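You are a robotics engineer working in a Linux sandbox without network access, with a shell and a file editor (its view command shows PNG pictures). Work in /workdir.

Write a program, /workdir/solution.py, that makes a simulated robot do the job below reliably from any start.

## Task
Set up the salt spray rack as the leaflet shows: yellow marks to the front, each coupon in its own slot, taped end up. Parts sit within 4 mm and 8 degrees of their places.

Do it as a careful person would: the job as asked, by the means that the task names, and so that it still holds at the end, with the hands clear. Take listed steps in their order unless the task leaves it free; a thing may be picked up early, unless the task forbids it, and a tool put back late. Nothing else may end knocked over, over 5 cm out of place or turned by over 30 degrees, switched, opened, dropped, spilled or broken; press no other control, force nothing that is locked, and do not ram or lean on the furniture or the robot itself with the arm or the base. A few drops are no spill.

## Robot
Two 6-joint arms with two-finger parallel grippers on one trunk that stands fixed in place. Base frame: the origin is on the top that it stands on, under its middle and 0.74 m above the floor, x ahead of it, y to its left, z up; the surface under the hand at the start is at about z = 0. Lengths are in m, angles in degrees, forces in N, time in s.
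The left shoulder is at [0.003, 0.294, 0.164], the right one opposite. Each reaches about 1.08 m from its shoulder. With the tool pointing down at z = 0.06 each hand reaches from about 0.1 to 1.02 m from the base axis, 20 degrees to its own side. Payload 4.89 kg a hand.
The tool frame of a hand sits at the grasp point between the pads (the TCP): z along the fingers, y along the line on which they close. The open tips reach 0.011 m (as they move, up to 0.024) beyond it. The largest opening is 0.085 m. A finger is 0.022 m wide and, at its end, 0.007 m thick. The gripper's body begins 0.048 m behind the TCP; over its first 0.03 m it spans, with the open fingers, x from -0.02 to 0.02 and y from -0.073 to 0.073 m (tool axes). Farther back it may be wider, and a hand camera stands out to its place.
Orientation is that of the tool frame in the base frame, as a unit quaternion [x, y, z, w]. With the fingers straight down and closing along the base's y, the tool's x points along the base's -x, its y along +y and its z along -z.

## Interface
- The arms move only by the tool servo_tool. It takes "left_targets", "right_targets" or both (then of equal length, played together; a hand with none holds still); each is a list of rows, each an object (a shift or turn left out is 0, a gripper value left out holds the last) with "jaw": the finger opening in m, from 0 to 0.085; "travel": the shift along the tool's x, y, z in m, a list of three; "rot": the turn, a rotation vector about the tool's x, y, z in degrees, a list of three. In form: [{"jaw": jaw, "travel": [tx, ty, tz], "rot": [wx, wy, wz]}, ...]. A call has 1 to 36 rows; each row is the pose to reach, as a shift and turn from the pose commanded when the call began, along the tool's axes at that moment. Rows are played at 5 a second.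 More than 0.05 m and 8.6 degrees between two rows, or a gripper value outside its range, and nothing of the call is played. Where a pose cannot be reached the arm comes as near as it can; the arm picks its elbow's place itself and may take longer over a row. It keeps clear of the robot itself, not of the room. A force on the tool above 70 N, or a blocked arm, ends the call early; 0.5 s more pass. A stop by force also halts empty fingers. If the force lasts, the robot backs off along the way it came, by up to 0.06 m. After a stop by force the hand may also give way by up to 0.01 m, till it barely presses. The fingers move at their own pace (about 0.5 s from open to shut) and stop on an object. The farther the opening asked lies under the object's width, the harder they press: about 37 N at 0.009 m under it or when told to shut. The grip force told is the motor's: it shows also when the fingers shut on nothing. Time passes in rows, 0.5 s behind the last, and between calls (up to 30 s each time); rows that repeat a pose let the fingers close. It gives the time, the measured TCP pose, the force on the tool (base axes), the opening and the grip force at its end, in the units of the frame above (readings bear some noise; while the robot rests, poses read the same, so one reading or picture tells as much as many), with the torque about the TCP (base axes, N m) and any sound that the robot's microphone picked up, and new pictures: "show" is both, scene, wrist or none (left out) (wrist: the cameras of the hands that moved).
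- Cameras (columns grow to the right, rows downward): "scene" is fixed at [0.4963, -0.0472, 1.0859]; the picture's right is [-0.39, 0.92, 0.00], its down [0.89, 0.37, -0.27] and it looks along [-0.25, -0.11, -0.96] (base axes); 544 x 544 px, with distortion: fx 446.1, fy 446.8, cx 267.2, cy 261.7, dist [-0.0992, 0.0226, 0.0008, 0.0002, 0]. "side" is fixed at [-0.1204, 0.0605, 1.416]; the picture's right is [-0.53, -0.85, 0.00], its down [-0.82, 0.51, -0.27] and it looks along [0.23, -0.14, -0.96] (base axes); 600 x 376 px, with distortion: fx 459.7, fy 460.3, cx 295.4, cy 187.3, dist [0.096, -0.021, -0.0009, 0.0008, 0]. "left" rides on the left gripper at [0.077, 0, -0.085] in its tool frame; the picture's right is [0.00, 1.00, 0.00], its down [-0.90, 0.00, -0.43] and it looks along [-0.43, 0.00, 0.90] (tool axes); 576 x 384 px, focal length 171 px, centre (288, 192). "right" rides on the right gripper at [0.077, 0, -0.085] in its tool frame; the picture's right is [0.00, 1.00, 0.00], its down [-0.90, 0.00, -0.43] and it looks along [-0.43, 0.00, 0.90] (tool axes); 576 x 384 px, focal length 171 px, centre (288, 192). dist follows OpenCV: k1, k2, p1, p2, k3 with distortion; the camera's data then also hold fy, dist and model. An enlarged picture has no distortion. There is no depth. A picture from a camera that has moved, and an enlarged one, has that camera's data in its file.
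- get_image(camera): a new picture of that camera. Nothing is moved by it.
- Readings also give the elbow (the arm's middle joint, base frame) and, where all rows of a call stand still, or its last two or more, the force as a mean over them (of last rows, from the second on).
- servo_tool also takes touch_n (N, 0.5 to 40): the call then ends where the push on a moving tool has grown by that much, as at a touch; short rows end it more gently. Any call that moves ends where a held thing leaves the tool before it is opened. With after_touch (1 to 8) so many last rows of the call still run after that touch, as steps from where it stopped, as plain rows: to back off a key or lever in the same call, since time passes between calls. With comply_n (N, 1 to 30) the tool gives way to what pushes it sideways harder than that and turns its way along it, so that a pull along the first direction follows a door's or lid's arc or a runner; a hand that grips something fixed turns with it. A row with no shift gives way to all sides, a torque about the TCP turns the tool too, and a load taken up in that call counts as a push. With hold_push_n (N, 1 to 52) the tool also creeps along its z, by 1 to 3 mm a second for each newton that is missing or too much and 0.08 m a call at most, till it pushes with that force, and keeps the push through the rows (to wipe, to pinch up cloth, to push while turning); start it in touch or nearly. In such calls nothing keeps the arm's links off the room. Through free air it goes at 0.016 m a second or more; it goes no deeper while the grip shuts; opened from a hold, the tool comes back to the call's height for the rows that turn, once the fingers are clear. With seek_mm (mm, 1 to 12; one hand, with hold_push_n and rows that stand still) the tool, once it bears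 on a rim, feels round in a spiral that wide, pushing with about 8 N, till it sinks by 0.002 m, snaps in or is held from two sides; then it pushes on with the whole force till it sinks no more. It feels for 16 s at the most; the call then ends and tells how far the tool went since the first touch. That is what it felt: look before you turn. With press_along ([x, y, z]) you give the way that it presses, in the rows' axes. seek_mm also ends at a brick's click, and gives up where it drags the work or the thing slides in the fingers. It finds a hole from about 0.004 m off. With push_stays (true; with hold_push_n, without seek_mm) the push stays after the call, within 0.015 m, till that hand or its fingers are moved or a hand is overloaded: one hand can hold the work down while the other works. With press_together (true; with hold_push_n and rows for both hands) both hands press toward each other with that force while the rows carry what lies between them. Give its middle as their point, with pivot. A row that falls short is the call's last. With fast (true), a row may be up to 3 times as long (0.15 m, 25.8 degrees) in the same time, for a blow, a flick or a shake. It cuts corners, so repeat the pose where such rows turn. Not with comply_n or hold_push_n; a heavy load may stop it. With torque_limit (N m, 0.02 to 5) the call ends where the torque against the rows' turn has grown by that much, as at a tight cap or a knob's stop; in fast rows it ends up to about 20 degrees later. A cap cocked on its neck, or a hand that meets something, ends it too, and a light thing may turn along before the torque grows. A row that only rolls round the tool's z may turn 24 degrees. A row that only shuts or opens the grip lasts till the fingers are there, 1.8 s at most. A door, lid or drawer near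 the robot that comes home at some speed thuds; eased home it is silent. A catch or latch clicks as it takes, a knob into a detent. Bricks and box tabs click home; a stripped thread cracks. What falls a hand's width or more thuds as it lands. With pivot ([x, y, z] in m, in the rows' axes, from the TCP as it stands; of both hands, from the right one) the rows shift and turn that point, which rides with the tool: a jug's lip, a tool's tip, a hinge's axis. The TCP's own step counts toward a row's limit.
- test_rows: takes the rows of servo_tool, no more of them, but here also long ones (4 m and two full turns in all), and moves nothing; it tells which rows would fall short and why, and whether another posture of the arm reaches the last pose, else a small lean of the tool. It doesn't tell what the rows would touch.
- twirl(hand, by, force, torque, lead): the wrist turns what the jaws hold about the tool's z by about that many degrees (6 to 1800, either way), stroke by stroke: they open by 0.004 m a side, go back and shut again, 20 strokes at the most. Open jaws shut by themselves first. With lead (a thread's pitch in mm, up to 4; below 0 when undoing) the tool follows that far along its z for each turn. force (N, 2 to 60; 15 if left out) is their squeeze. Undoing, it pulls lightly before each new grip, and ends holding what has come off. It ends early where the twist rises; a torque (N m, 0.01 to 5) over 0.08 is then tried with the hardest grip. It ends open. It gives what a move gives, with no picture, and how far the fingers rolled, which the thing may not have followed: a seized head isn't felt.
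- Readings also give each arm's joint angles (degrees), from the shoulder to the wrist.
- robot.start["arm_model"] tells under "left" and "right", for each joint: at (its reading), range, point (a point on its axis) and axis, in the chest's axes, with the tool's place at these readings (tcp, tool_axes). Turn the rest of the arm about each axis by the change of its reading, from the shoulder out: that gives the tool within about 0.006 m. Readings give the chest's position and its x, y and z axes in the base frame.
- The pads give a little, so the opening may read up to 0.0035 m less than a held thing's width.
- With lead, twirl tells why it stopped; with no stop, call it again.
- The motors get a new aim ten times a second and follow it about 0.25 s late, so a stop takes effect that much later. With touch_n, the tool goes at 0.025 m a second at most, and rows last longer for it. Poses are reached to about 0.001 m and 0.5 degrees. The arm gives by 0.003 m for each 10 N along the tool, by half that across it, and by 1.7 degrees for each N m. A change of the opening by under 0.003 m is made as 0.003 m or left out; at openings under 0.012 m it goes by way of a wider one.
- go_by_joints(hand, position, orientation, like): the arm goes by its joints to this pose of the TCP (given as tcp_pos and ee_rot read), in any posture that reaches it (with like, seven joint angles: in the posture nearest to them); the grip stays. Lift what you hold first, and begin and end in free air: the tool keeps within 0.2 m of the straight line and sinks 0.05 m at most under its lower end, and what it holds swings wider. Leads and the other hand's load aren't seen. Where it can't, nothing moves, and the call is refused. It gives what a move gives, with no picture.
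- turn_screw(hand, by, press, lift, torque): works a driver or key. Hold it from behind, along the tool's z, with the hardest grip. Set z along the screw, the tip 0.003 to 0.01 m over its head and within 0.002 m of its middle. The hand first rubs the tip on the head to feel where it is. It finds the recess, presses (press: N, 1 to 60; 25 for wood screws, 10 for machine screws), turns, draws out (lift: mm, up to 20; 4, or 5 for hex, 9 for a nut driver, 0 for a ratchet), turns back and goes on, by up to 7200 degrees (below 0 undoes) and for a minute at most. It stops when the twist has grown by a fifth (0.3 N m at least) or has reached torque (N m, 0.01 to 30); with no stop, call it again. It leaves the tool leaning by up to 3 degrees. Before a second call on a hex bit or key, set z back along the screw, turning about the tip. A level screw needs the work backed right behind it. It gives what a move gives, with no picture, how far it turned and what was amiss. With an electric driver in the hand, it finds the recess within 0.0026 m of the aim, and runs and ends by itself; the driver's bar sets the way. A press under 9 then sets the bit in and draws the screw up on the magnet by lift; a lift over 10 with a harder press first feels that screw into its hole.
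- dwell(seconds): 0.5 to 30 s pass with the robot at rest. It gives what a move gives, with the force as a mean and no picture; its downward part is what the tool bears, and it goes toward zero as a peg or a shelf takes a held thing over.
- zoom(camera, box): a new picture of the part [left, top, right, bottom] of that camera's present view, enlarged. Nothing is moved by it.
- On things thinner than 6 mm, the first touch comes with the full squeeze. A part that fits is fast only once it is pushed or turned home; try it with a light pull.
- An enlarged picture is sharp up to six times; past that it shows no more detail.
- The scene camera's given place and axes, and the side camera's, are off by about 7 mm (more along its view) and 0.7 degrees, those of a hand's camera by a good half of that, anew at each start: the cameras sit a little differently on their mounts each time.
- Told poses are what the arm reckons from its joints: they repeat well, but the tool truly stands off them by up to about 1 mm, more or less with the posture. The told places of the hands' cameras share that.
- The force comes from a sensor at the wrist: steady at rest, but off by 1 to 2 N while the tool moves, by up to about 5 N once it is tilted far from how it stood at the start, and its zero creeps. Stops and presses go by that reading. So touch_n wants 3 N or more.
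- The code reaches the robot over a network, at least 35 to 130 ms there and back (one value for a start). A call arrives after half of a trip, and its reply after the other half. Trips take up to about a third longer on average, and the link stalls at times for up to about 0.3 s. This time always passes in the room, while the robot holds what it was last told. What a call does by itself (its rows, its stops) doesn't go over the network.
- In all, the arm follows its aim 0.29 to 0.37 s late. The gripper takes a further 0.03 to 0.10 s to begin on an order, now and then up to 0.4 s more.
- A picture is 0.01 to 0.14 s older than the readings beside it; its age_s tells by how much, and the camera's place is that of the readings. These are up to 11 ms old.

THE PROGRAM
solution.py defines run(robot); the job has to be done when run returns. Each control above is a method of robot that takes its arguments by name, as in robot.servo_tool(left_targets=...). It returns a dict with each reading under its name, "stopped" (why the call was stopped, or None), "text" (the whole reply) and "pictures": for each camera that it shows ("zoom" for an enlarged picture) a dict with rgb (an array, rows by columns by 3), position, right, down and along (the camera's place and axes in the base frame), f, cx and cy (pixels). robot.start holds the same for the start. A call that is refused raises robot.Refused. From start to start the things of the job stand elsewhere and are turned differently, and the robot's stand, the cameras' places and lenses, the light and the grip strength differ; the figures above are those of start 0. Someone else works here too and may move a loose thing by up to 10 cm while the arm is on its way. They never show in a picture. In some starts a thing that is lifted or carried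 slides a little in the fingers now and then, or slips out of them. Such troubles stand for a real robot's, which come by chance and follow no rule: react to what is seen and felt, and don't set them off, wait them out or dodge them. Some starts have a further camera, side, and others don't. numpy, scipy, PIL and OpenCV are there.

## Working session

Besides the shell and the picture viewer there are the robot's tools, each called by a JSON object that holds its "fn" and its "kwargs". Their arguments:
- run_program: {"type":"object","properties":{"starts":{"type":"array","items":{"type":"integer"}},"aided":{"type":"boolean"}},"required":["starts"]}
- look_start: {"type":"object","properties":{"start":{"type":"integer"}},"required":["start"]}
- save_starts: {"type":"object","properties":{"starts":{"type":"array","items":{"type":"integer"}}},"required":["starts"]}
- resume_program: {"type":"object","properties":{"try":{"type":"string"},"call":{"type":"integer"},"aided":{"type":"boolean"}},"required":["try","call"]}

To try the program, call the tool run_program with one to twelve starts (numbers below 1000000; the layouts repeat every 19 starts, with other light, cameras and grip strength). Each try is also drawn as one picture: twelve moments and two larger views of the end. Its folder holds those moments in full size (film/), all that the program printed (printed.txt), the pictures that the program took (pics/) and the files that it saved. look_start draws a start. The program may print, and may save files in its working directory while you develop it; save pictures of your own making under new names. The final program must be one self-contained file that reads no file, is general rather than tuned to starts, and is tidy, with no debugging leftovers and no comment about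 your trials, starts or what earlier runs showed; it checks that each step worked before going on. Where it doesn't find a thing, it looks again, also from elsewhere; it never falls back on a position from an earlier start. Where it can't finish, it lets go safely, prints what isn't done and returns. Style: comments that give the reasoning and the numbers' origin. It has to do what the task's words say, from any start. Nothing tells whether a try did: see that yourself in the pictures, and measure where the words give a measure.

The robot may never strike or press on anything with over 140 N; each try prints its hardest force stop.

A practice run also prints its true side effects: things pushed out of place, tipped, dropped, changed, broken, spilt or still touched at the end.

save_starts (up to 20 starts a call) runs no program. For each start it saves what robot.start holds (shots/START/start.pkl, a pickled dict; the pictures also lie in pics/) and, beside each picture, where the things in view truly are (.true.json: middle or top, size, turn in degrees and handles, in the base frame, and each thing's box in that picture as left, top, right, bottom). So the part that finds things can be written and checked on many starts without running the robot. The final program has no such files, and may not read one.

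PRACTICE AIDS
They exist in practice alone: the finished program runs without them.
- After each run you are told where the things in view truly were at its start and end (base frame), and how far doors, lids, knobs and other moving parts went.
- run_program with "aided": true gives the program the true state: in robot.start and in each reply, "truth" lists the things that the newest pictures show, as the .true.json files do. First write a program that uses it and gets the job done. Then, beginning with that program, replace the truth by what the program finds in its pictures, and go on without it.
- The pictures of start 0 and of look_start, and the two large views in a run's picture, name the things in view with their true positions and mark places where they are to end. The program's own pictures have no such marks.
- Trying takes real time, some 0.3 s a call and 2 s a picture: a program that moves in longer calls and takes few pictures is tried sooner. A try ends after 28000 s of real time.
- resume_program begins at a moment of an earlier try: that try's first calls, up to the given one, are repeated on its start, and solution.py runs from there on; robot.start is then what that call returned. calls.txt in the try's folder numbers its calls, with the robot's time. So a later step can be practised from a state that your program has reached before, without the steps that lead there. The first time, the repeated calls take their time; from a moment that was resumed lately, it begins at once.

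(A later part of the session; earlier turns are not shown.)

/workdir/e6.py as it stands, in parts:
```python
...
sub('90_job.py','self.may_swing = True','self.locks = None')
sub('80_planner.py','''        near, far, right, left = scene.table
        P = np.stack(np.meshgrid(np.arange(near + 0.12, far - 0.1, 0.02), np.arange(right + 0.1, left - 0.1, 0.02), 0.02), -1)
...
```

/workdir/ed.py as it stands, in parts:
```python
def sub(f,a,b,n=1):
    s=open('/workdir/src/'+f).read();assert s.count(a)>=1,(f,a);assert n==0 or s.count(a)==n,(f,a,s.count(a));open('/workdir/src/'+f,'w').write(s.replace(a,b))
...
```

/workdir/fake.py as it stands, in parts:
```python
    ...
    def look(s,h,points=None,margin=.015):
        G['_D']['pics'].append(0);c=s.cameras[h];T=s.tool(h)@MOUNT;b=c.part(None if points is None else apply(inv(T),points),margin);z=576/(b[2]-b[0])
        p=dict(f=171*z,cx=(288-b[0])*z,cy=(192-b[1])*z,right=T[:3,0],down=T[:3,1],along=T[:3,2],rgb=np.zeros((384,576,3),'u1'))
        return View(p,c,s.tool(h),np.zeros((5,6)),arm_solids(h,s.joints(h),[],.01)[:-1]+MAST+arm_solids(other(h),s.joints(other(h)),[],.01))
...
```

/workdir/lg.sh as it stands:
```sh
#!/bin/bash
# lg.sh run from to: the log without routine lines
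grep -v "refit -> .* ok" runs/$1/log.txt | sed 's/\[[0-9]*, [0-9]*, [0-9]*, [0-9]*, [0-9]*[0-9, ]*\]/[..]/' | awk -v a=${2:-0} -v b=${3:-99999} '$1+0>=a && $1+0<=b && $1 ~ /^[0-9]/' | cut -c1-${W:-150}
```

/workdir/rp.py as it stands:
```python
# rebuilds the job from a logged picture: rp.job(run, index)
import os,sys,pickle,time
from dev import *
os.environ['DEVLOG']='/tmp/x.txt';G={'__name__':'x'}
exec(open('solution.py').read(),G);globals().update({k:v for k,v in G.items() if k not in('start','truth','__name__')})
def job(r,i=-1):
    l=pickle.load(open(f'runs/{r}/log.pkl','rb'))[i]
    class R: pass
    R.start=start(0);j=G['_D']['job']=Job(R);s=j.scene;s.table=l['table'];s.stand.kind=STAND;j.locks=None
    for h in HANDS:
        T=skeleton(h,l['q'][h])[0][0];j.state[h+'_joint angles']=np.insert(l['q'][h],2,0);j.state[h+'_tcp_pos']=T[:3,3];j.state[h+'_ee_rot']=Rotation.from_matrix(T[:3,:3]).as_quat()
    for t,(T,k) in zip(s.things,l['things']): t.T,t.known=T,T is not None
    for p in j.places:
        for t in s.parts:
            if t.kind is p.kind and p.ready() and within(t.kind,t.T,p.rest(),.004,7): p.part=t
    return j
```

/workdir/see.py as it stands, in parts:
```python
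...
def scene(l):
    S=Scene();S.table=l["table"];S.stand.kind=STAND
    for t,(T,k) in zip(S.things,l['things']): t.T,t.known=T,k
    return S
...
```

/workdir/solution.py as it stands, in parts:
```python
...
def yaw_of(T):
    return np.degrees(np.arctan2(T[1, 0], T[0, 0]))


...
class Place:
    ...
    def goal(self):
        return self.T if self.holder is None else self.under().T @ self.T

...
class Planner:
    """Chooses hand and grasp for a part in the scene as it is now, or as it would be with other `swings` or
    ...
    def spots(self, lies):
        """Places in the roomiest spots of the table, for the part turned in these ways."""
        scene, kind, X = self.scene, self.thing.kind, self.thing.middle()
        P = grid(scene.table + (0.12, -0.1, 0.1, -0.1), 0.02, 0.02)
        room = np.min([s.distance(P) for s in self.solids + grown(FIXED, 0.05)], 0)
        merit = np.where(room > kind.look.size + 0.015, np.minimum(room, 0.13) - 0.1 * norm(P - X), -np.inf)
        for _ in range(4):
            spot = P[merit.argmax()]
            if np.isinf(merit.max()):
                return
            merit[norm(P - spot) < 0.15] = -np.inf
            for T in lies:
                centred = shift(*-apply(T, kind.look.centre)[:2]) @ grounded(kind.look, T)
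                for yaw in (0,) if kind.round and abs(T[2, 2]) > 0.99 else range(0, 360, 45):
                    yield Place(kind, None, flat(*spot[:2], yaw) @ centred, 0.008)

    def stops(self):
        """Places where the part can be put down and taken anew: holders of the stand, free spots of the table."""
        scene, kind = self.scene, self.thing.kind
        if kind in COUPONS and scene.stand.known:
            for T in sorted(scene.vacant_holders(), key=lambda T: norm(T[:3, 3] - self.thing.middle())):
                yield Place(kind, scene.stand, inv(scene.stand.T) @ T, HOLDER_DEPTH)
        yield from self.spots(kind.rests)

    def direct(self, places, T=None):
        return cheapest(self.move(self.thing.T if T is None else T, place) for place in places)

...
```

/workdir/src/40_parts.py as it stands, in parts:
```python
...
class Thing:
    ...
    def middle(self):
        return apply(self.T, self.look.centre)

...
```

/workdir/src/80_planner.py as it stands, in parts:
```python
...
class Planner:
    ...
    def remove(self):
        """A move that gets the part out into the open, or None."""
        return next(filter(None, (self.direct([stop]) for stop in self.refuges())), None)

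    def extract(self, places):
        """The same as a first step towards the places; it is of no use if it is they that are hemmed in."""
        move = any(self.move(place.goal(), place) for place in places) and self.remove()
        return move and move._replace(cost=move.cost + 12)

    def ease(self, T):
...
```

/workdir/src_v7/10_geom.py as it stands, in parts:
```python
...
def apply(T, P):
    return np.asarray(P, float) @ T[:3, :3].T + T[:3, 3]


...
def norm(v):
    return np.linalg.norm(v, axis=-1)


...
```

View /workdir/runs/029_start3836/film.png

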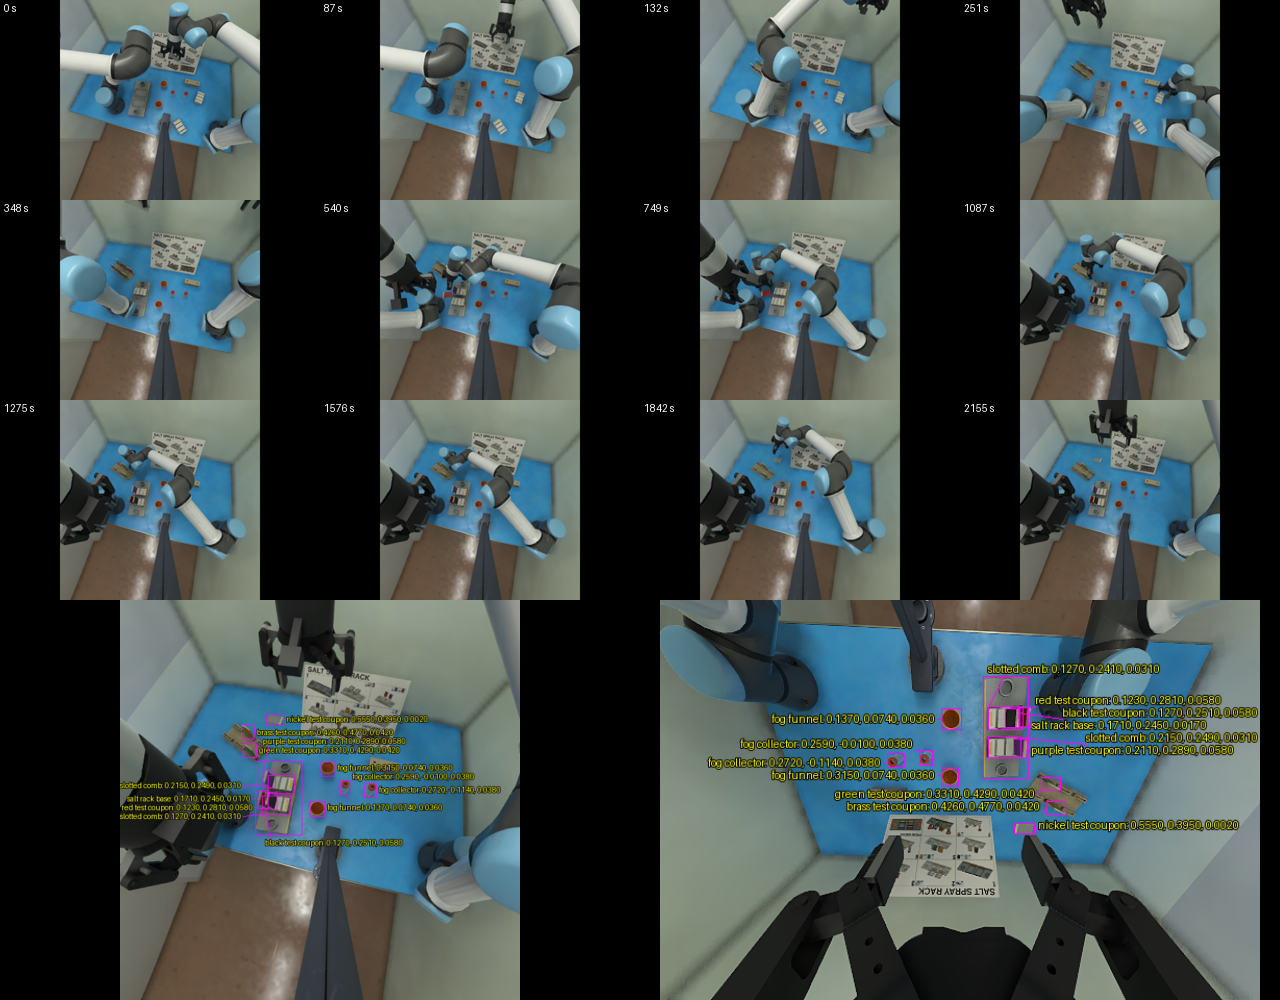

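```bash
cd /workdir && cat > t21.py <<'E'
import re,sys
s=open('solution.py').read().replace("for _ in range(4):\n            spot","for _ in range(14):\n            spot")
open('/tmp/sol14.py','w').write(s)
src=open('rp.py').read().replace("'solution.py'","'/tmp/sol14.py'");exec(src)
for idx in (146,157):
  j=job('029_start3836',idx)
  t=[t for t in j.scene.things if t.name=='nickel'][0]
  pl=Planner(j,t,j.failed)
  own=[p for p in j.places if p.kind is t.kind]
  t0=time.time()
  for s in pl.stops():
    f=pl.direct([s]); o=pl.direct(own,s.goal())
    if f and o: print(s.holder and s.holder.name, (s.goal()[:3,3]*1e3).round(), round(yaw_of(s.goal())), f and (f.hand,round(f.cost,1)), o and (o.hand,round(o.cost,1)))
  print(time.time()-t0)
E
OMP_NUM_THREADS=1 python3 t21.py; cat src/40_parts.py
```

```text
None [415. 313.   2.] 0 ('right', np.float64(13.4)) ('right', np.float64(6.5))
None [388. 302.   2.] 45 ('right', np.float64(13.4)) ('right', np.float64(6.6))
None [377. 275.   2.] 90 ('right', np.float64(13.3)) ('right', np.float64(6.6))
None [388. 248.   2.] 135 ('right', np.float64(13.3)) ('right', np.float64(6.7))
None [415. 237.   2.] 180 ('right', np.float64(13.2)) ('right', np.float64(6.7))
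None [442. 248.   2.] -135 ('right', np.float64(13.2)) ('right', np.float64(6.6))
None [453. 275.   2.] -90 ('right', np.float64(13.2)) ('right', np.float64(6.5))
None [442. 302.   2.] -45 ('right', np.float64(13.3)) ('right', np.float64(6.5))
None [ 155. -223.    2.] 180 ('right', np.float64(15.2)) ('left', np.float64(6.6))
None [ 193. -185.    2.] -90 ('right', np.float64(15.1)) ('left', np.float64(6.6))
None [ 275. -247.    2.] 0 ('right', np.float64(15.2)) ('left', np.float64(6.8))
None [ 248. -258.    2.] 45 ('right', np.float64(18.7)) ('left', np.float64(6.8))
None [ 237. -285.    2.] 90 ('right', np.float64(15.3)) ('left', np.float64(6.7))
None [ 248. -312.    2.] 135 ('right', np.float64(15.2)) ('left', np.float64(6.7))
None [ 275. -323.    2.] 180 ('right', np.float64(13.9)) ('left', np.float64(6.6))
None [ 302. -312.    2.] -135 ('right', np.float64(13.8)) ('left', np.float64(6.6))
None [ 313. -285.    2.] -90 ('right', np.float64(15.2)) ('left', np.float64(6.7))
None [ 302. -258.    2.] -45 ('right', np.float64(14.0)) ('left', np.float64(6.8))
None [ 535. -267.    2.] 0 ('right', np.float64(13.8)) ('left', np.float64(7.1))
None [ 508. -278.    2.] 45 ('right', np.float64(13.9)) ('left', np.float64(7.1))
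None [ 497. -305.    2.] 90 ('right', np.float64(14.0)) ('right', np.float64(6.8))
None [ 508. -332.    2.] 135 ('right', np.float64(14.4)) ('right', np.float64(6.8))
None [ 535. -343.    2.] 180 ('right', np.float64(13.7)) ('right', np.float64(6.8))
None [ 562. -332.    2.] -135 ('right', np.float64(13.6)) ('left', np.float64(6.8))
None [ 573. -305.    2.] -90 ('right', np.float64(13.7)) ('left', np.float64(6.9))
None [ 562. -278.    2.] -45 ('right', np.float64(13.8)) ('left', np.float64(7.0))
None [415. 153.   2.] 0 ('right', np.float64(13.5)) ('left', np.float64(6.8))
None [388. 142.   2.] 45 ('right', np.float64(13.6)) ('right', np.float64(6.6))
None [377. 115.   2.] 90 ('right', np.float64(13.6)) ('right', np.float64(6.6))
None [388.  88.   2.] 135 ('right', np.float64(13.4)) ('right', np.float64(6.6))
None [415.  77.   2.] 180 ('right', np.float64(13.4)) ('right', np.float64(6.5))
None [442.  88.   2.] -135 ('right', np.float64(13.3)) ('left', np.float64(6.7))
None [453. 115.   2.] -90 ('right', np.float64(13.3)) ('right', np.float64(6.5))
None [ 395. -347.    2.] 0 ('right', np.float64(14.0)) ('left', np.float64(7.1))
None [ 368. -358.    2.] 45 ('right', np.float64(14.1)) ('left', np.float64(7.1))
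None [ 422. -412.    2.] -135 ('right', np.float64(13.8)) ('left', np.float64(6.8))
None [ 433. -385.    2.] -90 ('right', np.float64(13.9)) ('left', np.float64(6.9))
None [ 422. -358.    2.] -45 ('right', np.float64(14.0)) ('left', np.float64(7.1))
None [255. 493.   2.] 0 ('right', np.float64(14.0)) ('right', np.float64(10.0))
None [228. 482.   2.] 45 ('right', np.float64(13.8)) ('right', np.float64(6.7))
None [282. 482.   2.] -45 ('right', np.float64(13.9)) ('right', np.float64(9.0))
None [235. 153.   2.] 0 ('right', np.float64(13.5)) ('left', np.float64(9.1))
None [208. 142.   2.] 45 ('right', np.float64(13.6)) ('left', np.float64(6.8))
None [197. 115.   2.] 90 ('right', np.float64(13.6)) ('left', np.float64(6.8))
None [235.  77.   2.] 180 ('right', np.float64(14.2)) ('right', np.float64(6.5))
None [262.  88.   2.] -135 ('right', np.float64(14.3)) ('left', np.float64(7.2))
None [273. 115.   2.] -90 ('right', np.float64(13.4)) ('right', np.float64(6.5))
None [262. 142.   2.] -45 ('right', np.float64(14.6)) ('left', np.float64(6.5))
66.63485312461853
None [415. 313.   2.] 0 ('right', np.float64(10.5)) ('right', np.float64(6.6))
None [388. 302.   2.] 45 ('right', np.float64(10.6)) ('right', np.float64(6.6))
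None [377. 275.   2.] 90 ('right', np.float64(10.6)) ('right', np.float64(6.7))
None [388. 248.   2.] 135 ('right', np.float64(10.6)) ('right', np.float64(6.7))
None [415. 237.   2.] 180 ('right', np.float64(10.6)) ('right', np.float64(6.7))
None [442. 302.   2.] -45 ('right', np.float64(10.4)) ('right', np.float64(6.6))
None [415. 153.   2.] 0 ('right', np.float64(12.4)) ('left', np.float64(6.8))
None [388. 142.   2.] 45 ('right', np.float64(13.0)) ('right', np.float64(6.6))
None [388.  88.   2.] 135 ('right', np.float64(10.7)) ('right', np.float64(6.6))
None [415.  77.   2.] 180 ('right', np.float64(10.7)) ('right', np.float64(6.6))
None [442.  88.   2.] -135 ('right', np.float64(10.5)) ('left', np.float64(6.7))
None [453. 115.   2.] -90 ('right', np.float64(10.4)) ('right', np.float64(6.5))
None [ 482. -392.    2.] -135 ('right', np.float64(10.8)) ('left', np.float64(6.8))
None [ 493. -365.    2.] -90 ('right', np.float64(10.9)) ('left', np.float64(6.9))
None [ 482. -338.    2.] -45 ('right', np.float64(11.0)) ('left', np.float64(7.1))
None [ 275. -323.    2.] 180 ('right', np.float64(11.0)) ('left', np.float64(6.6))
None [ 302. -312.    2.] -135 ('right', np.float64(10.9)) ('left', np.float64(6.6))
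None [ 313. -285.    2.] -90 ('right', np.float64(11.0)) ('left', np.float64(6.7))
None [ 128. -212.    2.] 135 ('right', np.float64(18.0)) ('left', np.float64(6.5))
None [ 155. -223.    2.] 180 ('right', np.float64(11.4)) ('left', np.float64(6.6))
None [ 182. -212.    2.] -135 ('right', np.float64(11.0)) ('left', np.float64(6.6))
None [ 193. -185.    2.] -90 ('right', np.float64(10.9)) ('left', np.float64(6.6))
None [317. -25.   2.] 90 ('right', np.float64(11.0)) ('left', np.float64(6.6))
None [328. -52.   2.] 135 ('right', np.float64(10.8)) ('left', np.float64(7.3))
None [355. -63.   2.] 180 ('right', np.float64(10.7)) ('left', np.float64(6.6))
None [393. -25.   2.] -90 ('right', np.float64(13.5)) ('left', np.float64(7.4))
None [382.   2.   2.] -45 ('right', np.float64(13.1)) ('left', np.float64(6.7))
75.30174660682678


# ------------------------------------------------------------------ the things
# Sizes were measured in close pictures. Each thing's frame has its origin in the
# middle of its foot and z up; the front of base and comb (yellow mark) is -y.
PLAY = 0.01  # the jaws open this much wider than what they are to hold
ALL_ROUND = range(-165, 181, 15)
ACROSS = [turn("z", 90), turn("z", -90)]
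# Leaning by about 40 degrees, the hand's camera sees a long part end on, which tells little.
END_ON = range(25, 55)


class Grasp:
    """The tool's pose in a part's frame, for pads that reach `depth` past the origin of F.

    The jaws close along F's y. `pitch` leans the hand about that line, away from
    F's z. To `skim` is to go on down until the fingertips touch what the part lies on."""

    def __init__(self, F, width, pitch, depth, cost=0.0, skim=False):
        self.T = F @ turn("y", pitch) @ DOWN @ shift(z=depth - tip_reach(width))
        self.width, self.cost, self.skim = width, cost + abs(pitch) / 30, skim

    def suits(self, solids):
        """Whether the open hand can come in without meeting the part itself."""
        path = np.array([self.T @ shift(z=-d) for d in (0, 0.01, 0.02, 0.04)])
        return clearance(solids, *carried(path, hand_spheres(min(self.width + PLAY, OPEN)))).min() > 0.002


def corner_grasp(F, width, pitch, cost=0.0, skim=False):
    """A grasp that puts the pads' lowest corner level with F's origin (they are 22 mm wide)."""
    p = np.radians(pitch)
    return Grasp(F @ shift(z=0.004 * np.cos(p) + 0.011 * abs(np.sin(p))), width, pitch, 0.004, cost, skim)


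def shy_grasps(z, width):
    """Grasps of an upright part, z up, with the pads drawn back from its far side, for where that has no room."""
    return [Grasp(shift(0, np.sign(pitch) * back, z) @ ACROSS[0], width, pitch, 0.008, cost + 2 * (pitch in END_ON))
            for back, cost in ((0.004, 2), (0.007, 3)) for pitch in range(-50, 51, 10) if pitch]


def grounded(look, T):
    """The pose T, raised or lowered till the thing touches the table."""
    return shift(z=-apply(T, look.corners)[:, 2].min()) @ T


class Kind:
    """`spheres` are its shape while it is carried, `alike` the turns about z that leave
    it the same, `rests` the ways in which it can be put down, and `falls` others that it may fall into."""

    def __init__(self, name, look, solids=None, spheres=(), grasps=(), alike=(0,), rests=(), falls=()):
        self.name, self.look, self.solids = name, look, solids or look.solids
        self.spheres, self.grasps = np.array(spheres), [grasp for grasp in grasps if grasp.suits(self.solids)]
        self.alike = np.array([turn("z", a) for a in alike])
        self.round = len(alike) > 2
        self.rests = [grounded(look, T) for T in rests]
        self.lies = [*rests, *falls]


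class Thing:
    """T is where it was last seen; unless `known`, it may be somewhere else by now."""

    def __init__(self, kind):
        self.kind, self.name = kind, kind.name
        self.T, self.known = None, False

    @property
    def look(self):
        return self.kind.look

    def solids(self):
        return [s.moved(self.T) for s in self.kind.solids]

    def middle(self):
        return apply(self.T, self.look.centre)

    def points(self):
        return apply(self.T, self.look.spot[:40])


def painted(paint, *solids):
    return [Block(s, paint) for s in solids]


POCKET_X, SOCKET_X, PLATE_Z = 0.044, 0.125, 0.018
_POCKETS = [box(x - 0.0335, x + 0.0335, -0.0545, 0.0545, 0.016, 0.025) for x in (-POCKET_X, POCKET_X)]
_SOCKETS = [drum(0.0215, 0.016, 0.034, x) for x in (-SOCKET_X, SOCKET_X)]
# The plate's edges are rounded, so its outline is a little smaller than the plate.
BASE = Kind(
    "base",
    Look(0.008, *painted("grey", box(-0.1546, 0.1546, -0.0646, 0.0646, 0, 0.0172), *_POCKETS, *_SOCKETS),
         *painted("grey", *[drum(0.0168, 0.0341, 0.0341, x) for x in (-SOCKET_X, SOCKET_X)]),
         Block(box(-0.1505, 0.1505, -0.0634, -0.0576, 0.0183, 0.0183), "yellow")),
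    [box(-0.155, 0.155, -0.065, 0.065, 0, PLATE_Z), *_POCKETS, *_SOCKETS])
HOLDERS, HOLDER_DEPTH = [shift(x, y, 0.004) for x in (-0.082, 0, 0.082) for y in (-0.034, 0.034)], 0.016
STAND = Kind("stand", Look(0.008, *painted("beige", box(-0.115, 0.115, -0.05, 0.05, 0, 0.004), *[
    box(-0.0312, 0.0312, -0.0073, 0.0073, -0.001, 0.0158).moved(T) for T in HOLDERS])))
REST = Kind("rest", Look(0.006, Block(box(-0.065, 0.065, -0.022, 0.022, 0, 0.034), "beige")))
# The leaflet leans back by 30 degrees over its foot plate and prop.
_SHEET = shift(0, -0.0965, 0.003) @ turn("x", -30)
LEAFLET = Kind("leaflet", Look(0.012, Block(box(-0.21, 0.21, 0, 0.002, 0, 0.3).moved(_SHEET), "white")),
               [box(-0.21, 0.21, 0, 0.05, 0, 0.3, 0.001).moved(_SHEET),
                box(-0.21, 0.21, -0.097, 0.097, 0, 0.004, 0.001), box(-0.21, 0.21, 0.02, 0.097, 0, 0.2, 0.001)])

# A comb is held across its width, the pads 3.5 mm over the pocket's rim. The other grasps
# are for one that has tumbled, which is stood on its end and then taken anew.
COMB = Kind(
    "comb",
    Look(0.004, Block(box(-0.029, 0.029, -0.05, 0.05, 0, 0.026), "white"),
         Block(box(-0.02, 0.02, -0.048, -0.04, 0.0263, 0.0263), "yellow"),
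         *painted("shade", *[box(-0.0256, 0.0256, y, y + 0.0073, 0.026, 0.026) for y in (-0.03, 0, 0.03)])),
    spheres=[(x, y, 0.013, 0.015) for x in (-0.017, 0.017) for y in (-0.038, -0.013, 0.013, 0.038)],
    grasps=[corner_grasp(shift(0, y, 0.0105) @ F, 0.058, pitch, abs(y) / 0.015)
            for y in (0, -0.015, 0.015, -0.03, 0.03) for F in ACROSS for pitch in range(-45, 46, 15)]
    + [Grasp(shift(0, y, 0.013) @ F, 0.058, pitch, 0.004, 3)
       for y in (-0.03, 0.03) for F in ACROSS for pitch in ALL_ROUND if abs(pitch) >= 45]
    + [Grasp(shift(0, y, 0.013) @ turn("x", a), 0.026, pitch, 0.01, 5)
       for y in (-0.025, 0.025) for a in (-90, 90) for pitch in ALL_ROUND],
    rests=[turn("x", a) for a in (0, 90, -90)], falls=[turn("y", a) for a in (90, -90, 180)])

# A coupon is held by its edges, else by the tape, so that its test faces stay clean.
# One that lies flat is skimmed off by its edges or its ends, and one that is propped up is taken by what stands out.
_COUPON_GRASPS = (
    [Grasp(shift(z=z) @ ACROSS[0], 0.05, pitch, depth, cost + 2 * (pitch in END_ON))
     for z, depth, cost in ((0.059, 0.014, 0), (0.067, 0.008, 1)) for pitch in range(-80, 81, 10)]
    + shy_grasps(0.062, 0.05)
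    + [Grasp(shift(z=z) @ ACROSS[0], 0.05, pitch, 0.005, cost + 2 * (pitch in END_ON))
       for z, cost in ((0.058, 3), (0.038, 4), (0.016, 5)) for pitch in ALL_ROUND if abs(pitch) >= 45]
    + [Grasp(shift(x, 0, 0.067), 0.0035, pitch, 0.008, 4 + abs(x) / 0.012)
       for x in (0, -0.014, 0.014) for pitch in range(-60, 61, 15)]
    + [corner_grasp(shift(0, -0.002, z) @ turn("x", 90) @ F, 0.05, pitch, cost, True)
       for z, cost in ((0.056, 4), (0.038, 5), (0.018, 7)) for F in ACROSS for pitch in range(-45, 46, 15)]
    + [corner_grasp(shift(x, -0.002, 0.0375) @ turn("x", 90) @ turn("z", a), 0.075, pitch, 8, True)
       for x in (0, -0.015, 0.015) for a in (0, 180) for pitch in (-30, 0, 30)]
    + [Grasp(shift(z=z) @ ACROSS[0], 0.05, pitch, 0.0015, 9)
       for z in np.linspace(0.005, 0.07, 7) for pitch in ALL_ROUND if abs(pitch) >= 45]
    + [Grasp(shift(x, 0, 0.0375) @ turn("x", 90) @ turn("z", a), 0.075, pitch, 0.003, 9)
       for x in np.linspace(-0.018, 0.018, 5) for a in (0, 180) for pitch in range(-90, 91, 15)]
    + [Grasp(shift(x, 0, z), 0.003, pitch, 0.003, 10)
       for x in (-0.02, 0.02) for z in (0.005, 0.038, 0.07) for pitch in ALL_ROUND[1::2]])
COUPONS = [Kind(
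    paint,
    Look(0.004, Block(box(-0.02485, 0.02485, -0.0015, 0.0015, 0, 0.067), paint),
         Block(box(-0.0251, 0.0251, -0.00176, 0.00176, 0.066, 0.0752), "tape")),
    [box(-0.025, 0.025, -0.0015, 0.0015, 0, 0.075)],
    [(x, 0, z, 0.005) for x in (-0.021, -0.007, 0.007, 0.021) for z in (0.004, 0.02, 0.037, 0.054, 0.071)],
    _COUPON_GRASPS, (0, 180), [turn("x", 90)], [np.eye(4)]) for paint in FINISHES]
# The stand as it is first seen, with a coupon of some finish in each holder.
FULL_STAND = Kind(
    "stand",
    Look(0.008, *STAND.look.blocks, *[Block(block.solid.moved(T), paint) for T in HOLDERS
                                      for block, paint in zip(COUPONS[0].look.blocks, ("finish", "tape"))]),
    [box(-0.115, 0.115, -0.05, 0.05, 0, 0.079, 0.005)])

COLLECTOR = Kind(
    "collector", Look(0.004, Block(drum(0.016, 0, 0.0674), "clear"), Block(drum(0.0156, 0.0673, 0.0744), "cap")),
    [drum(0.016, 0, 0.075)], [(0, 0, z, 0.018) for z in (0.014, 0.03, 0.046, 0.062)],
    [Grasp(shift(z=0.058), 0.032, pitch, 0.014, pitch in END_ON) for pitch in range(-45, 46, 15)]
    + shy_grasps(0.062, 0.032)
    + [Grasp(shift(z=z), 0.032, pitch, 0.007, cost + (pitch in END_ON))
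       for z, cost in ((0.056, 1), (0.038, 2), (0.016, 3)) for pitch in ALL_ROUND],
    range(0, 360, 15), [np.eye(4), turn("x", 90)], [turn("x", 180)])

# A funnel is held by the band under its rim, else by the spout.
# Lying on band and spout, its axis is 68 degrees from upright.
FUNNEL = Kind(
    "funnel",
    Look(0.004, Block(drum(0.028, 0.03, 0.06), "orange", foot=0.006),
         *painted("orange", drum(0.028, 0.06, 0.072), drum(0.009, 0.0265, 0.03), drum(0.005, 0, 0.029))),
    [drum(0.028, 0.057, 0.072), drum(0.023, 0.049, 0.057), drum(0.017, 0.04, 0.049),
     drum(0.011, 0.027, 0.04), drum(0.005, 0, 0.03)],
    [(0, 0, 0.005, 0.006), (0, 0, 0.022, 0.01), (0, 0, 0.058, 0.031)],
    [Grasp(shift(z=0.066), 0.056, pitch, 0.012) for pitch in ALL_ROUND]
    + [corner_grasp(shift(z=0.069) @ turn("x", 180), 0.056, pitch, 3) for pitch in range(-60, 61, 15)]
    + [Grasp(shift(z=0.012), 0.01, pitch, 0.003, 4) for pitch in ALL_ROUND if abs(pitch) >= 60],
    range(0, 360, 15), [turn("x", 68)], [np.eye(4), turn("x", 180)])
# One that has rolled against something is taken by its wall, with a finger in the mouth. The wall is
# 3 mm thick, and its curve keeps a flat pad 3 mm farther off.
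FUNNEL.grasps += [corner_grasp(shift(0, y, 0.0625), 0.006, pitch, 6)
                  for y in (-0.025, 0.025) for pitch in range(-30, 31, 15)]
```

```bash
cd /workdir && rm -rf src_v8 && cp -r src src_v8 && python3 - <<'E'
from ed import *
sub('80_planner.py',"        for _ in range(4):\n            spot","        for _ in range(9):\n            spot")
sub('80_planner.py','''        """The same as a first step towards the places; it is of no use if it is they that are hemmed in."""
        move = any(self.move(place.goal(), place) for place in places) and self.remove()
        return move and move._replace(cost=move.cost + 12)
''','''        """The same as a first step towards the places. It is of no use if it is they that are hemmed in,
        or if it leaves the part where it is."""
        move = any(self.move(place.goal(), place) for place in places) and self.remove()
        if move and norm(apply(move.place.goal(), self.thing.look.centre) - self.thing.middle()) > 0.05:
            return move._replace(cost=move.cost + 12)
        return None
''')
E
./mk.sh devtail.py; export OMP_NUM_THREADS=1; (CASE=029_start3836,146,nickel timeout 550 python3 fake.py 17:-9 &  ./an.sh 029_start3831 029_start3832; wait)
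```

```text
2560 solution.py
== 029_start3831
 243.3 TROUBLE injected
 247.8 search comb call 96
 290.1 search -> True [373, -53, 13] tilt 0 yaw -32 ERR [-0.5 0.3 0.5] true tilt 0 yaw -32 [5s]
 326.0 TROUBLE injected
 330.3 search comb call 133
 363.9 search -> True [260, -43, 39] tilt 0 yaw -100 ERR [-0.8 0.5 0.7] true tilt 0 yaw -100 [5s]
 492.3 TROUBLE injected
 496.7 search red call 234
 526.5 search -> True [366, 137, 1] tilt 90 yaw 114 ERR [-0.3 0.6 -1.1] true tilt 90 yaw -66 [4s]
 557.3 TROUBLE injected
 561.7 search purple call 270
 594.7 search -> True [367, 104, 3] tilt 92 yaw 59 ERR [-0.1 0.6 -0.5] true tilt 92 yaw -121 [4s]
 609.3 pick -> REPLAN 
 643.6 held NOT SEEN 0.71 [92]
 643.6 TROUBLE the red is not seen between the fingers
 643.6 held NOT SEEN 0.84 [93]
 643.6 TROUBLE the red is not seen between the fingers
 649.0 TOUCH True short by 8.9 call 311
 655.8 search red call 314
 682.4 search -> True [364, 142, 2] tilt 90 yaw 111 ERR [-0. 0.5 -0.2] true tilt 90 yaw -69 [4s]
 719.1 held NOT SEEN 0.95 [103]
 719.1 TROUBLE the red is not seen between the fingers
 719.1 held NOT SEEN 0.96 [104]
 719.1 TROUBLE the red is not seen between the fingers
 724.7 TOUCH True short by 8.5 call 347
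 731.2 search red call 350
 763.8 GONE ['purple'] [108, 109, 110]
 763.8 search -> True [364, 142, 1] tilt 90 yaw 112 ERR [-0.4 0.5 -1.2] true tilt 90 yaw -68 [4s]
 763.8 search purple call 366
 801.8 search -> True [363, 89, 3] tilt 92 yaw 65 ERR [-0.4 0.9 0.1] true tilt 92 yaw -115 [4s]
 839.3 held NOT SEEN 0.78 [120]
 839.3 TROUBLE the red is not seen between the fingers
 839.3 held NOT SEEN 0.78 [121]
 839.3 TROUBLE the red is not seen between the fingers
 845.1 TOUCH True short by 8.3 call 401
 851.6 search red call 404
 882.2 GONE ['purple'] [125, 126, 127]
 882.2 search -> True [362, 142, 1] tilt 90 yaw 112 ERR [-0.6 0.2 -0.5] true tilt 90 yaw -68 [4s]
 882.2 search purple call 419
 910.8 search -> True [360, 75, 2] tilt 90 yaw 78 ERR [-0.9 0.8 -0.2] true tilt 90 yaw -102 [4s]
 977.7 pick purple left cost 13.0 g159 w50 lean 15/75 DETOUR call 467
1012.1 put purple ASIDE call 484
1175.2 TROUBLE injected
1179.5 search black call 563
1211.5 search -> True [220, 265, 1] tilt 90 yaw -36 ERR [-0.5 0.3 -1. ] true tilt 90 yaw -36 [4s]
1269.7 held 0.53 [175] SLID [-0.9 0.4 4.7] [ 0.1 -0.9 -0.2] [-0.4 0.7 -2.4] true tilt 17 yaw 91
1377.6 TROUBLE injected
1382.2 search green call 669
1411.2 search -> True [296, 266, 21] tilt 90 yaw -180 ERR [ 0. 0.6 -1.2] true tilt 90 yaw 0 [5s]
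1452.0 TROUBLE injected
1456.4 search brass call 702
1491.5 search -> True [311, 158, 19] tilt 90 yaw 43 ERR [ 0.2 0.7 -0.8] true tilt 90 yaw 43 [5s]
1524.1 STOP stopped in row 12 (right hand): the held thing left the tool; the commanded pose is now the measured one call 734
1525.5 TROUBLE the green has slipped out
1529.8 search green call 737
1557.7 search -> True [328, 253, 14] tilt 90 yaw -169 ERR [-0.3 0.5 -0.6] true tilt 90 yaw 10 [5s]
1557.7 pick brass left cost 15.3 g138 w50 lean 15/15 DETOUR call 750
1606.1 put brass ASIDE call 768
1717.0 pick green left cost 20.1 g395 w75 lean 22/0 DETOUR call 826
1746.7 put green ASIDE call 843
1828.8 STOP stopped in row 14 (left hand): the held thing left the tool; the commanded pose is now the measured one call 887
1828.8 HEARD : thud
1830.2 TROUBLE the green has slipped out
1834.6 search green call 890
1859.7 search -> True [488, 273, 2] tilt 90 yaw -46 ERR [-0.6 0.8 -0.2] true tilt 90 yaw 134 [3s]
1951.8 STOP stopped in row 7 (left hand): the held thing left the tool; the commanded pose is now the measured one call 954
1953.2 TROUBLE the collector has slipped out
1957.6 search collector call 957
1987.9 search -> True [269, -289, 16] tilt 90 yaw -123 ERR [-0.4 1. 0.4] true tilt 90 yaw -124 [3s]
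2226.2 END calls 1117 pics 311 cpu 320 real 2257
== 029_start3832
 231.8 held NOT SEEN 0.15 [31]
 231.8 TROUBLE the comb is not seen between the fingers
 231.8 held NOT SEEN 0.12 [32]
 231.8 TROUBLE the comb is not seen between the fingers
 238.2 TOUCH True short by 14.5 call 89
 244.6 search comb call 92
 273.2 search -> True [327, 207, 13] tilt 0 yaw -40 ERR [-0.6 -0.2 0.2] true tilt 0 yaw -40 [5s]
 423.6 TROUBLE injected
 428.0 search red call 193
 463.2 search -> True [337, 303, 2] tilt 90 yaw 62 ERR [ 0.1 -0. -0.4] true tilt 90 yaw -118 [3s]
 500.4 HEARD : thud
 500.4 TROUBLE injected
 504.9 search purple call 232
 539.0 search -> True [317, 383, 18] tilt 70 yaw 72 ERR [-0.4 -0.4 -0.9] true tilt 70 yaw -108 [4s]
 790.7 TROUBLE injected
 795.1 search green call 395
 823.4 search -> True [214, 258, 1] tilt 90 yaw -169 ERR [-0.4 0.2 -0.5] true tilt 90 yaw -169 [4s]
 888.7 pick green left cost 15.3 g138 w50 lean 15/15 DETOUR call 441
 927.8 put green ASIDE call 460
1007.6 post_witness -> True [0.36, 0.03, 0.22] 
1167.2 TROUBLE injected
1171.6 search funnel call 605
1208.8 search -> True [260, -40, 53] tilt 0 yaw 0 ERR [ 0.6 -0.5 -0.5] true tilt 0 yaw 97 [5s]
1242.3 TROUBLE injected
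1246.8 search funnel call 641
1280.8 search -> True [276, 34, 17] tilt 69 yaw 160 ERR [ 0.3 -0.1 -0.3] true tilt 69 yaw -143 [6s]
1459.1 END calls 743 pics 204 cpu 206 real 1730
17 -9 72s 610 comb:r2.2 comb:l6.1 purp:l2.0 blac:l10.4D nick:l15.0D red:r3.4 blac:r7.1F nick:r21.8D nick:r7.1 gree:r0.7 bras:r6.5F coll:r0.5 coll:r1.1 funn:r0.3 funn:r0.3 {} ['False', 'False']
```

```bash
cd /workdir && ./lg.sh 029_start3831 594 730; ./lg.sh 029_start3832 195 290; cat see.py; python3 see.py 029_start3831 90 91 92 93 102 103 && cp v/a.png v/a1.png; python3 see.py 029_start3832 29 30 31 32 && cp v/a.png v/a2.png
```

```text
 594.7    find -> purple True 0.70 [84, 85, 86] [367, 104, 3] tilt 92 yaw 59 ERR [-0.1  0.6 -0.5] true tilt 92 yaw -121 
 594.7   inspect -> True [367, 104, 3] tilt 92 yaw 59 ERR [-0.1  0.6 -0.5] true tilt 92 yaw -121 
 594.7  search -> True [367, 104, 3] tilt 92 yaw 59 ERR [-0.1  0.6 -0.5] true tilt 92 yaw -121 [4s]
 594.7  pick red left cost 8.1 g141 w50 lean 30/40  call 285
 609.3  pick -> REPLAN 
 609.3  pick red left cost 7.8 g144 w50 lean 30/40  call 290
 638.3   insert True short by 7.1 call 305
 643.6   held NOT SEEN 0.71 [92]
 643.6   TROUBLE the red is not seen between the fingers
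 643.6  recover call 309
 643.6   held NOT SEEN 0.84 [93]
 643.6   TROUBLE the red is not seen between the fingers
 649.0   TOUCH True short by 8.9 call 311
 655.8  search red call 314
 666.5   find -> red True 0.72 [94, 95, 96] [364, 142, 2] tilt 90 yaw -69 ERR [-0.4  0.8  0.2] true tilt 90 yaw -69 
 666.5   inspect red
 682.4    find -> red True 0.76 [97, 98, 99] [364, 142, 2] tilt 90 yaw 111 ERR [-0.   0.5 -0.1] true tilt 90 yaw -69 
 682.4   inspect -> True [364, 142, 2] tilt 90 yaw 111 ERR [-0.   0.5 -0.2] true tilt 90 yaw -69 
 682.4  search -> True [364, 142, 2] tilt 90 yaw 111 ERR [-0.   0.5 -0.2] true tilt 90 yaw -69 [4s]
 682.4  pick red right cost 7.6 g144 w50 lean 30/40  call 327
 713.6   insert True short by 6.1 call 341
 719.1   held NOT SEEN 0.95 [103]
 719.1   TROUBLE the red is not seen between the fingers
 719.1  recover call 345
 719.1   held NOT SEEN 0.96 [104]
 719.1   TROUBLE the red is not seen between the fingers
 724.7   TOUCH True short by 8.5 call 347
 204.2  survey -> table [-0.085, 0.74, -0.525, 0.81] left [-4.5  0.1  0.1  0.6 -0.4  0. ] [-1 10  1  6 -3] right [ 0.5  1.6  3.  -0.1 -0.1  0.5] [ 3 -
 204.2  pick comb left cost 1.6 g10 w58 lean 0/0  call 72
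 231.8   held NOT SEEN 0.15 [31]
 231.8   TROUBLE the comb is not seen between the fingers
 231.8  recover call 87
 231.8   held NOT SEEN 0.12 [32]
 231.8   TROUBLE the comb is not seen between the fingers
 238.2   TOUCH True short by 14.5 call 89
 244.6  search comb call 92
 258.9   find -> comb True 0.65 [33, 34, 35] [328, 207, 13] tilt 0 yaw -41 ERR [-0.2 -0.4  0.2] true tilt 0 yaw -40 [2s]
 258.9   inspect comb
 273.2    find -> comb True 0.69 [36, 37, 38] [327, 207, 13] tilt 0 yaw -40 ERR [-0.6 -0.2  0.2] true tilt 0 yaw -40 
 273.2   inspect -> True [327, 207, 13] tilt 0 yaw -40 ERR [-0.6 -0.2  0.2] true tilt 0 yaw -40 [2s]
 273.2  search -> True [327, 207, 13] tilt 0 yaw -40 ERR [-0.6 -0.2  0.2] true tilt 0 yaw -40 [5s]
 273.2  pick comb right cost 1.6 g3 w58 lean 0/0  call 106
# see.py run id id ...: draws logged views with the things as the program had them at the next view
from vd import *
def load(r): return pickle.load(open(f'/workdir/runs/{r}/log.pkl','rb'))
def view(l):
    p=dict(l['pic'],rgb=rgb(l));c=Camera(p);c.error,c.gain=l['cam'];c.joint_errors=l.get('je',np.zeros(5));return mkview(l,{l['hand']:c})
def scene(l):
    S=Scene();S.table=l["table"];S.stand.kind=STAND
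    for t,(T,k) in zip(S.things,l['things']): t.T,t.known=T,k
    return S
if __name__=='__main__':
    L=load(sys.argv[1]);ims=[]
    for a in sys.argv[2:]:
        i=int(a.rstrip('r'));v=view(L[i]);S=scene(L[i])
        im=draw(v,[] if a.endswith('r') else [(t.look,t.T) for t in S.things if t.T is not None],S.hiding(None));cv2.putText(im,a,(5,20),0,.7,(255,255,255),2);ims.append(im)
    mont(ims,'v/a.png',min(3,len(ims)))
```

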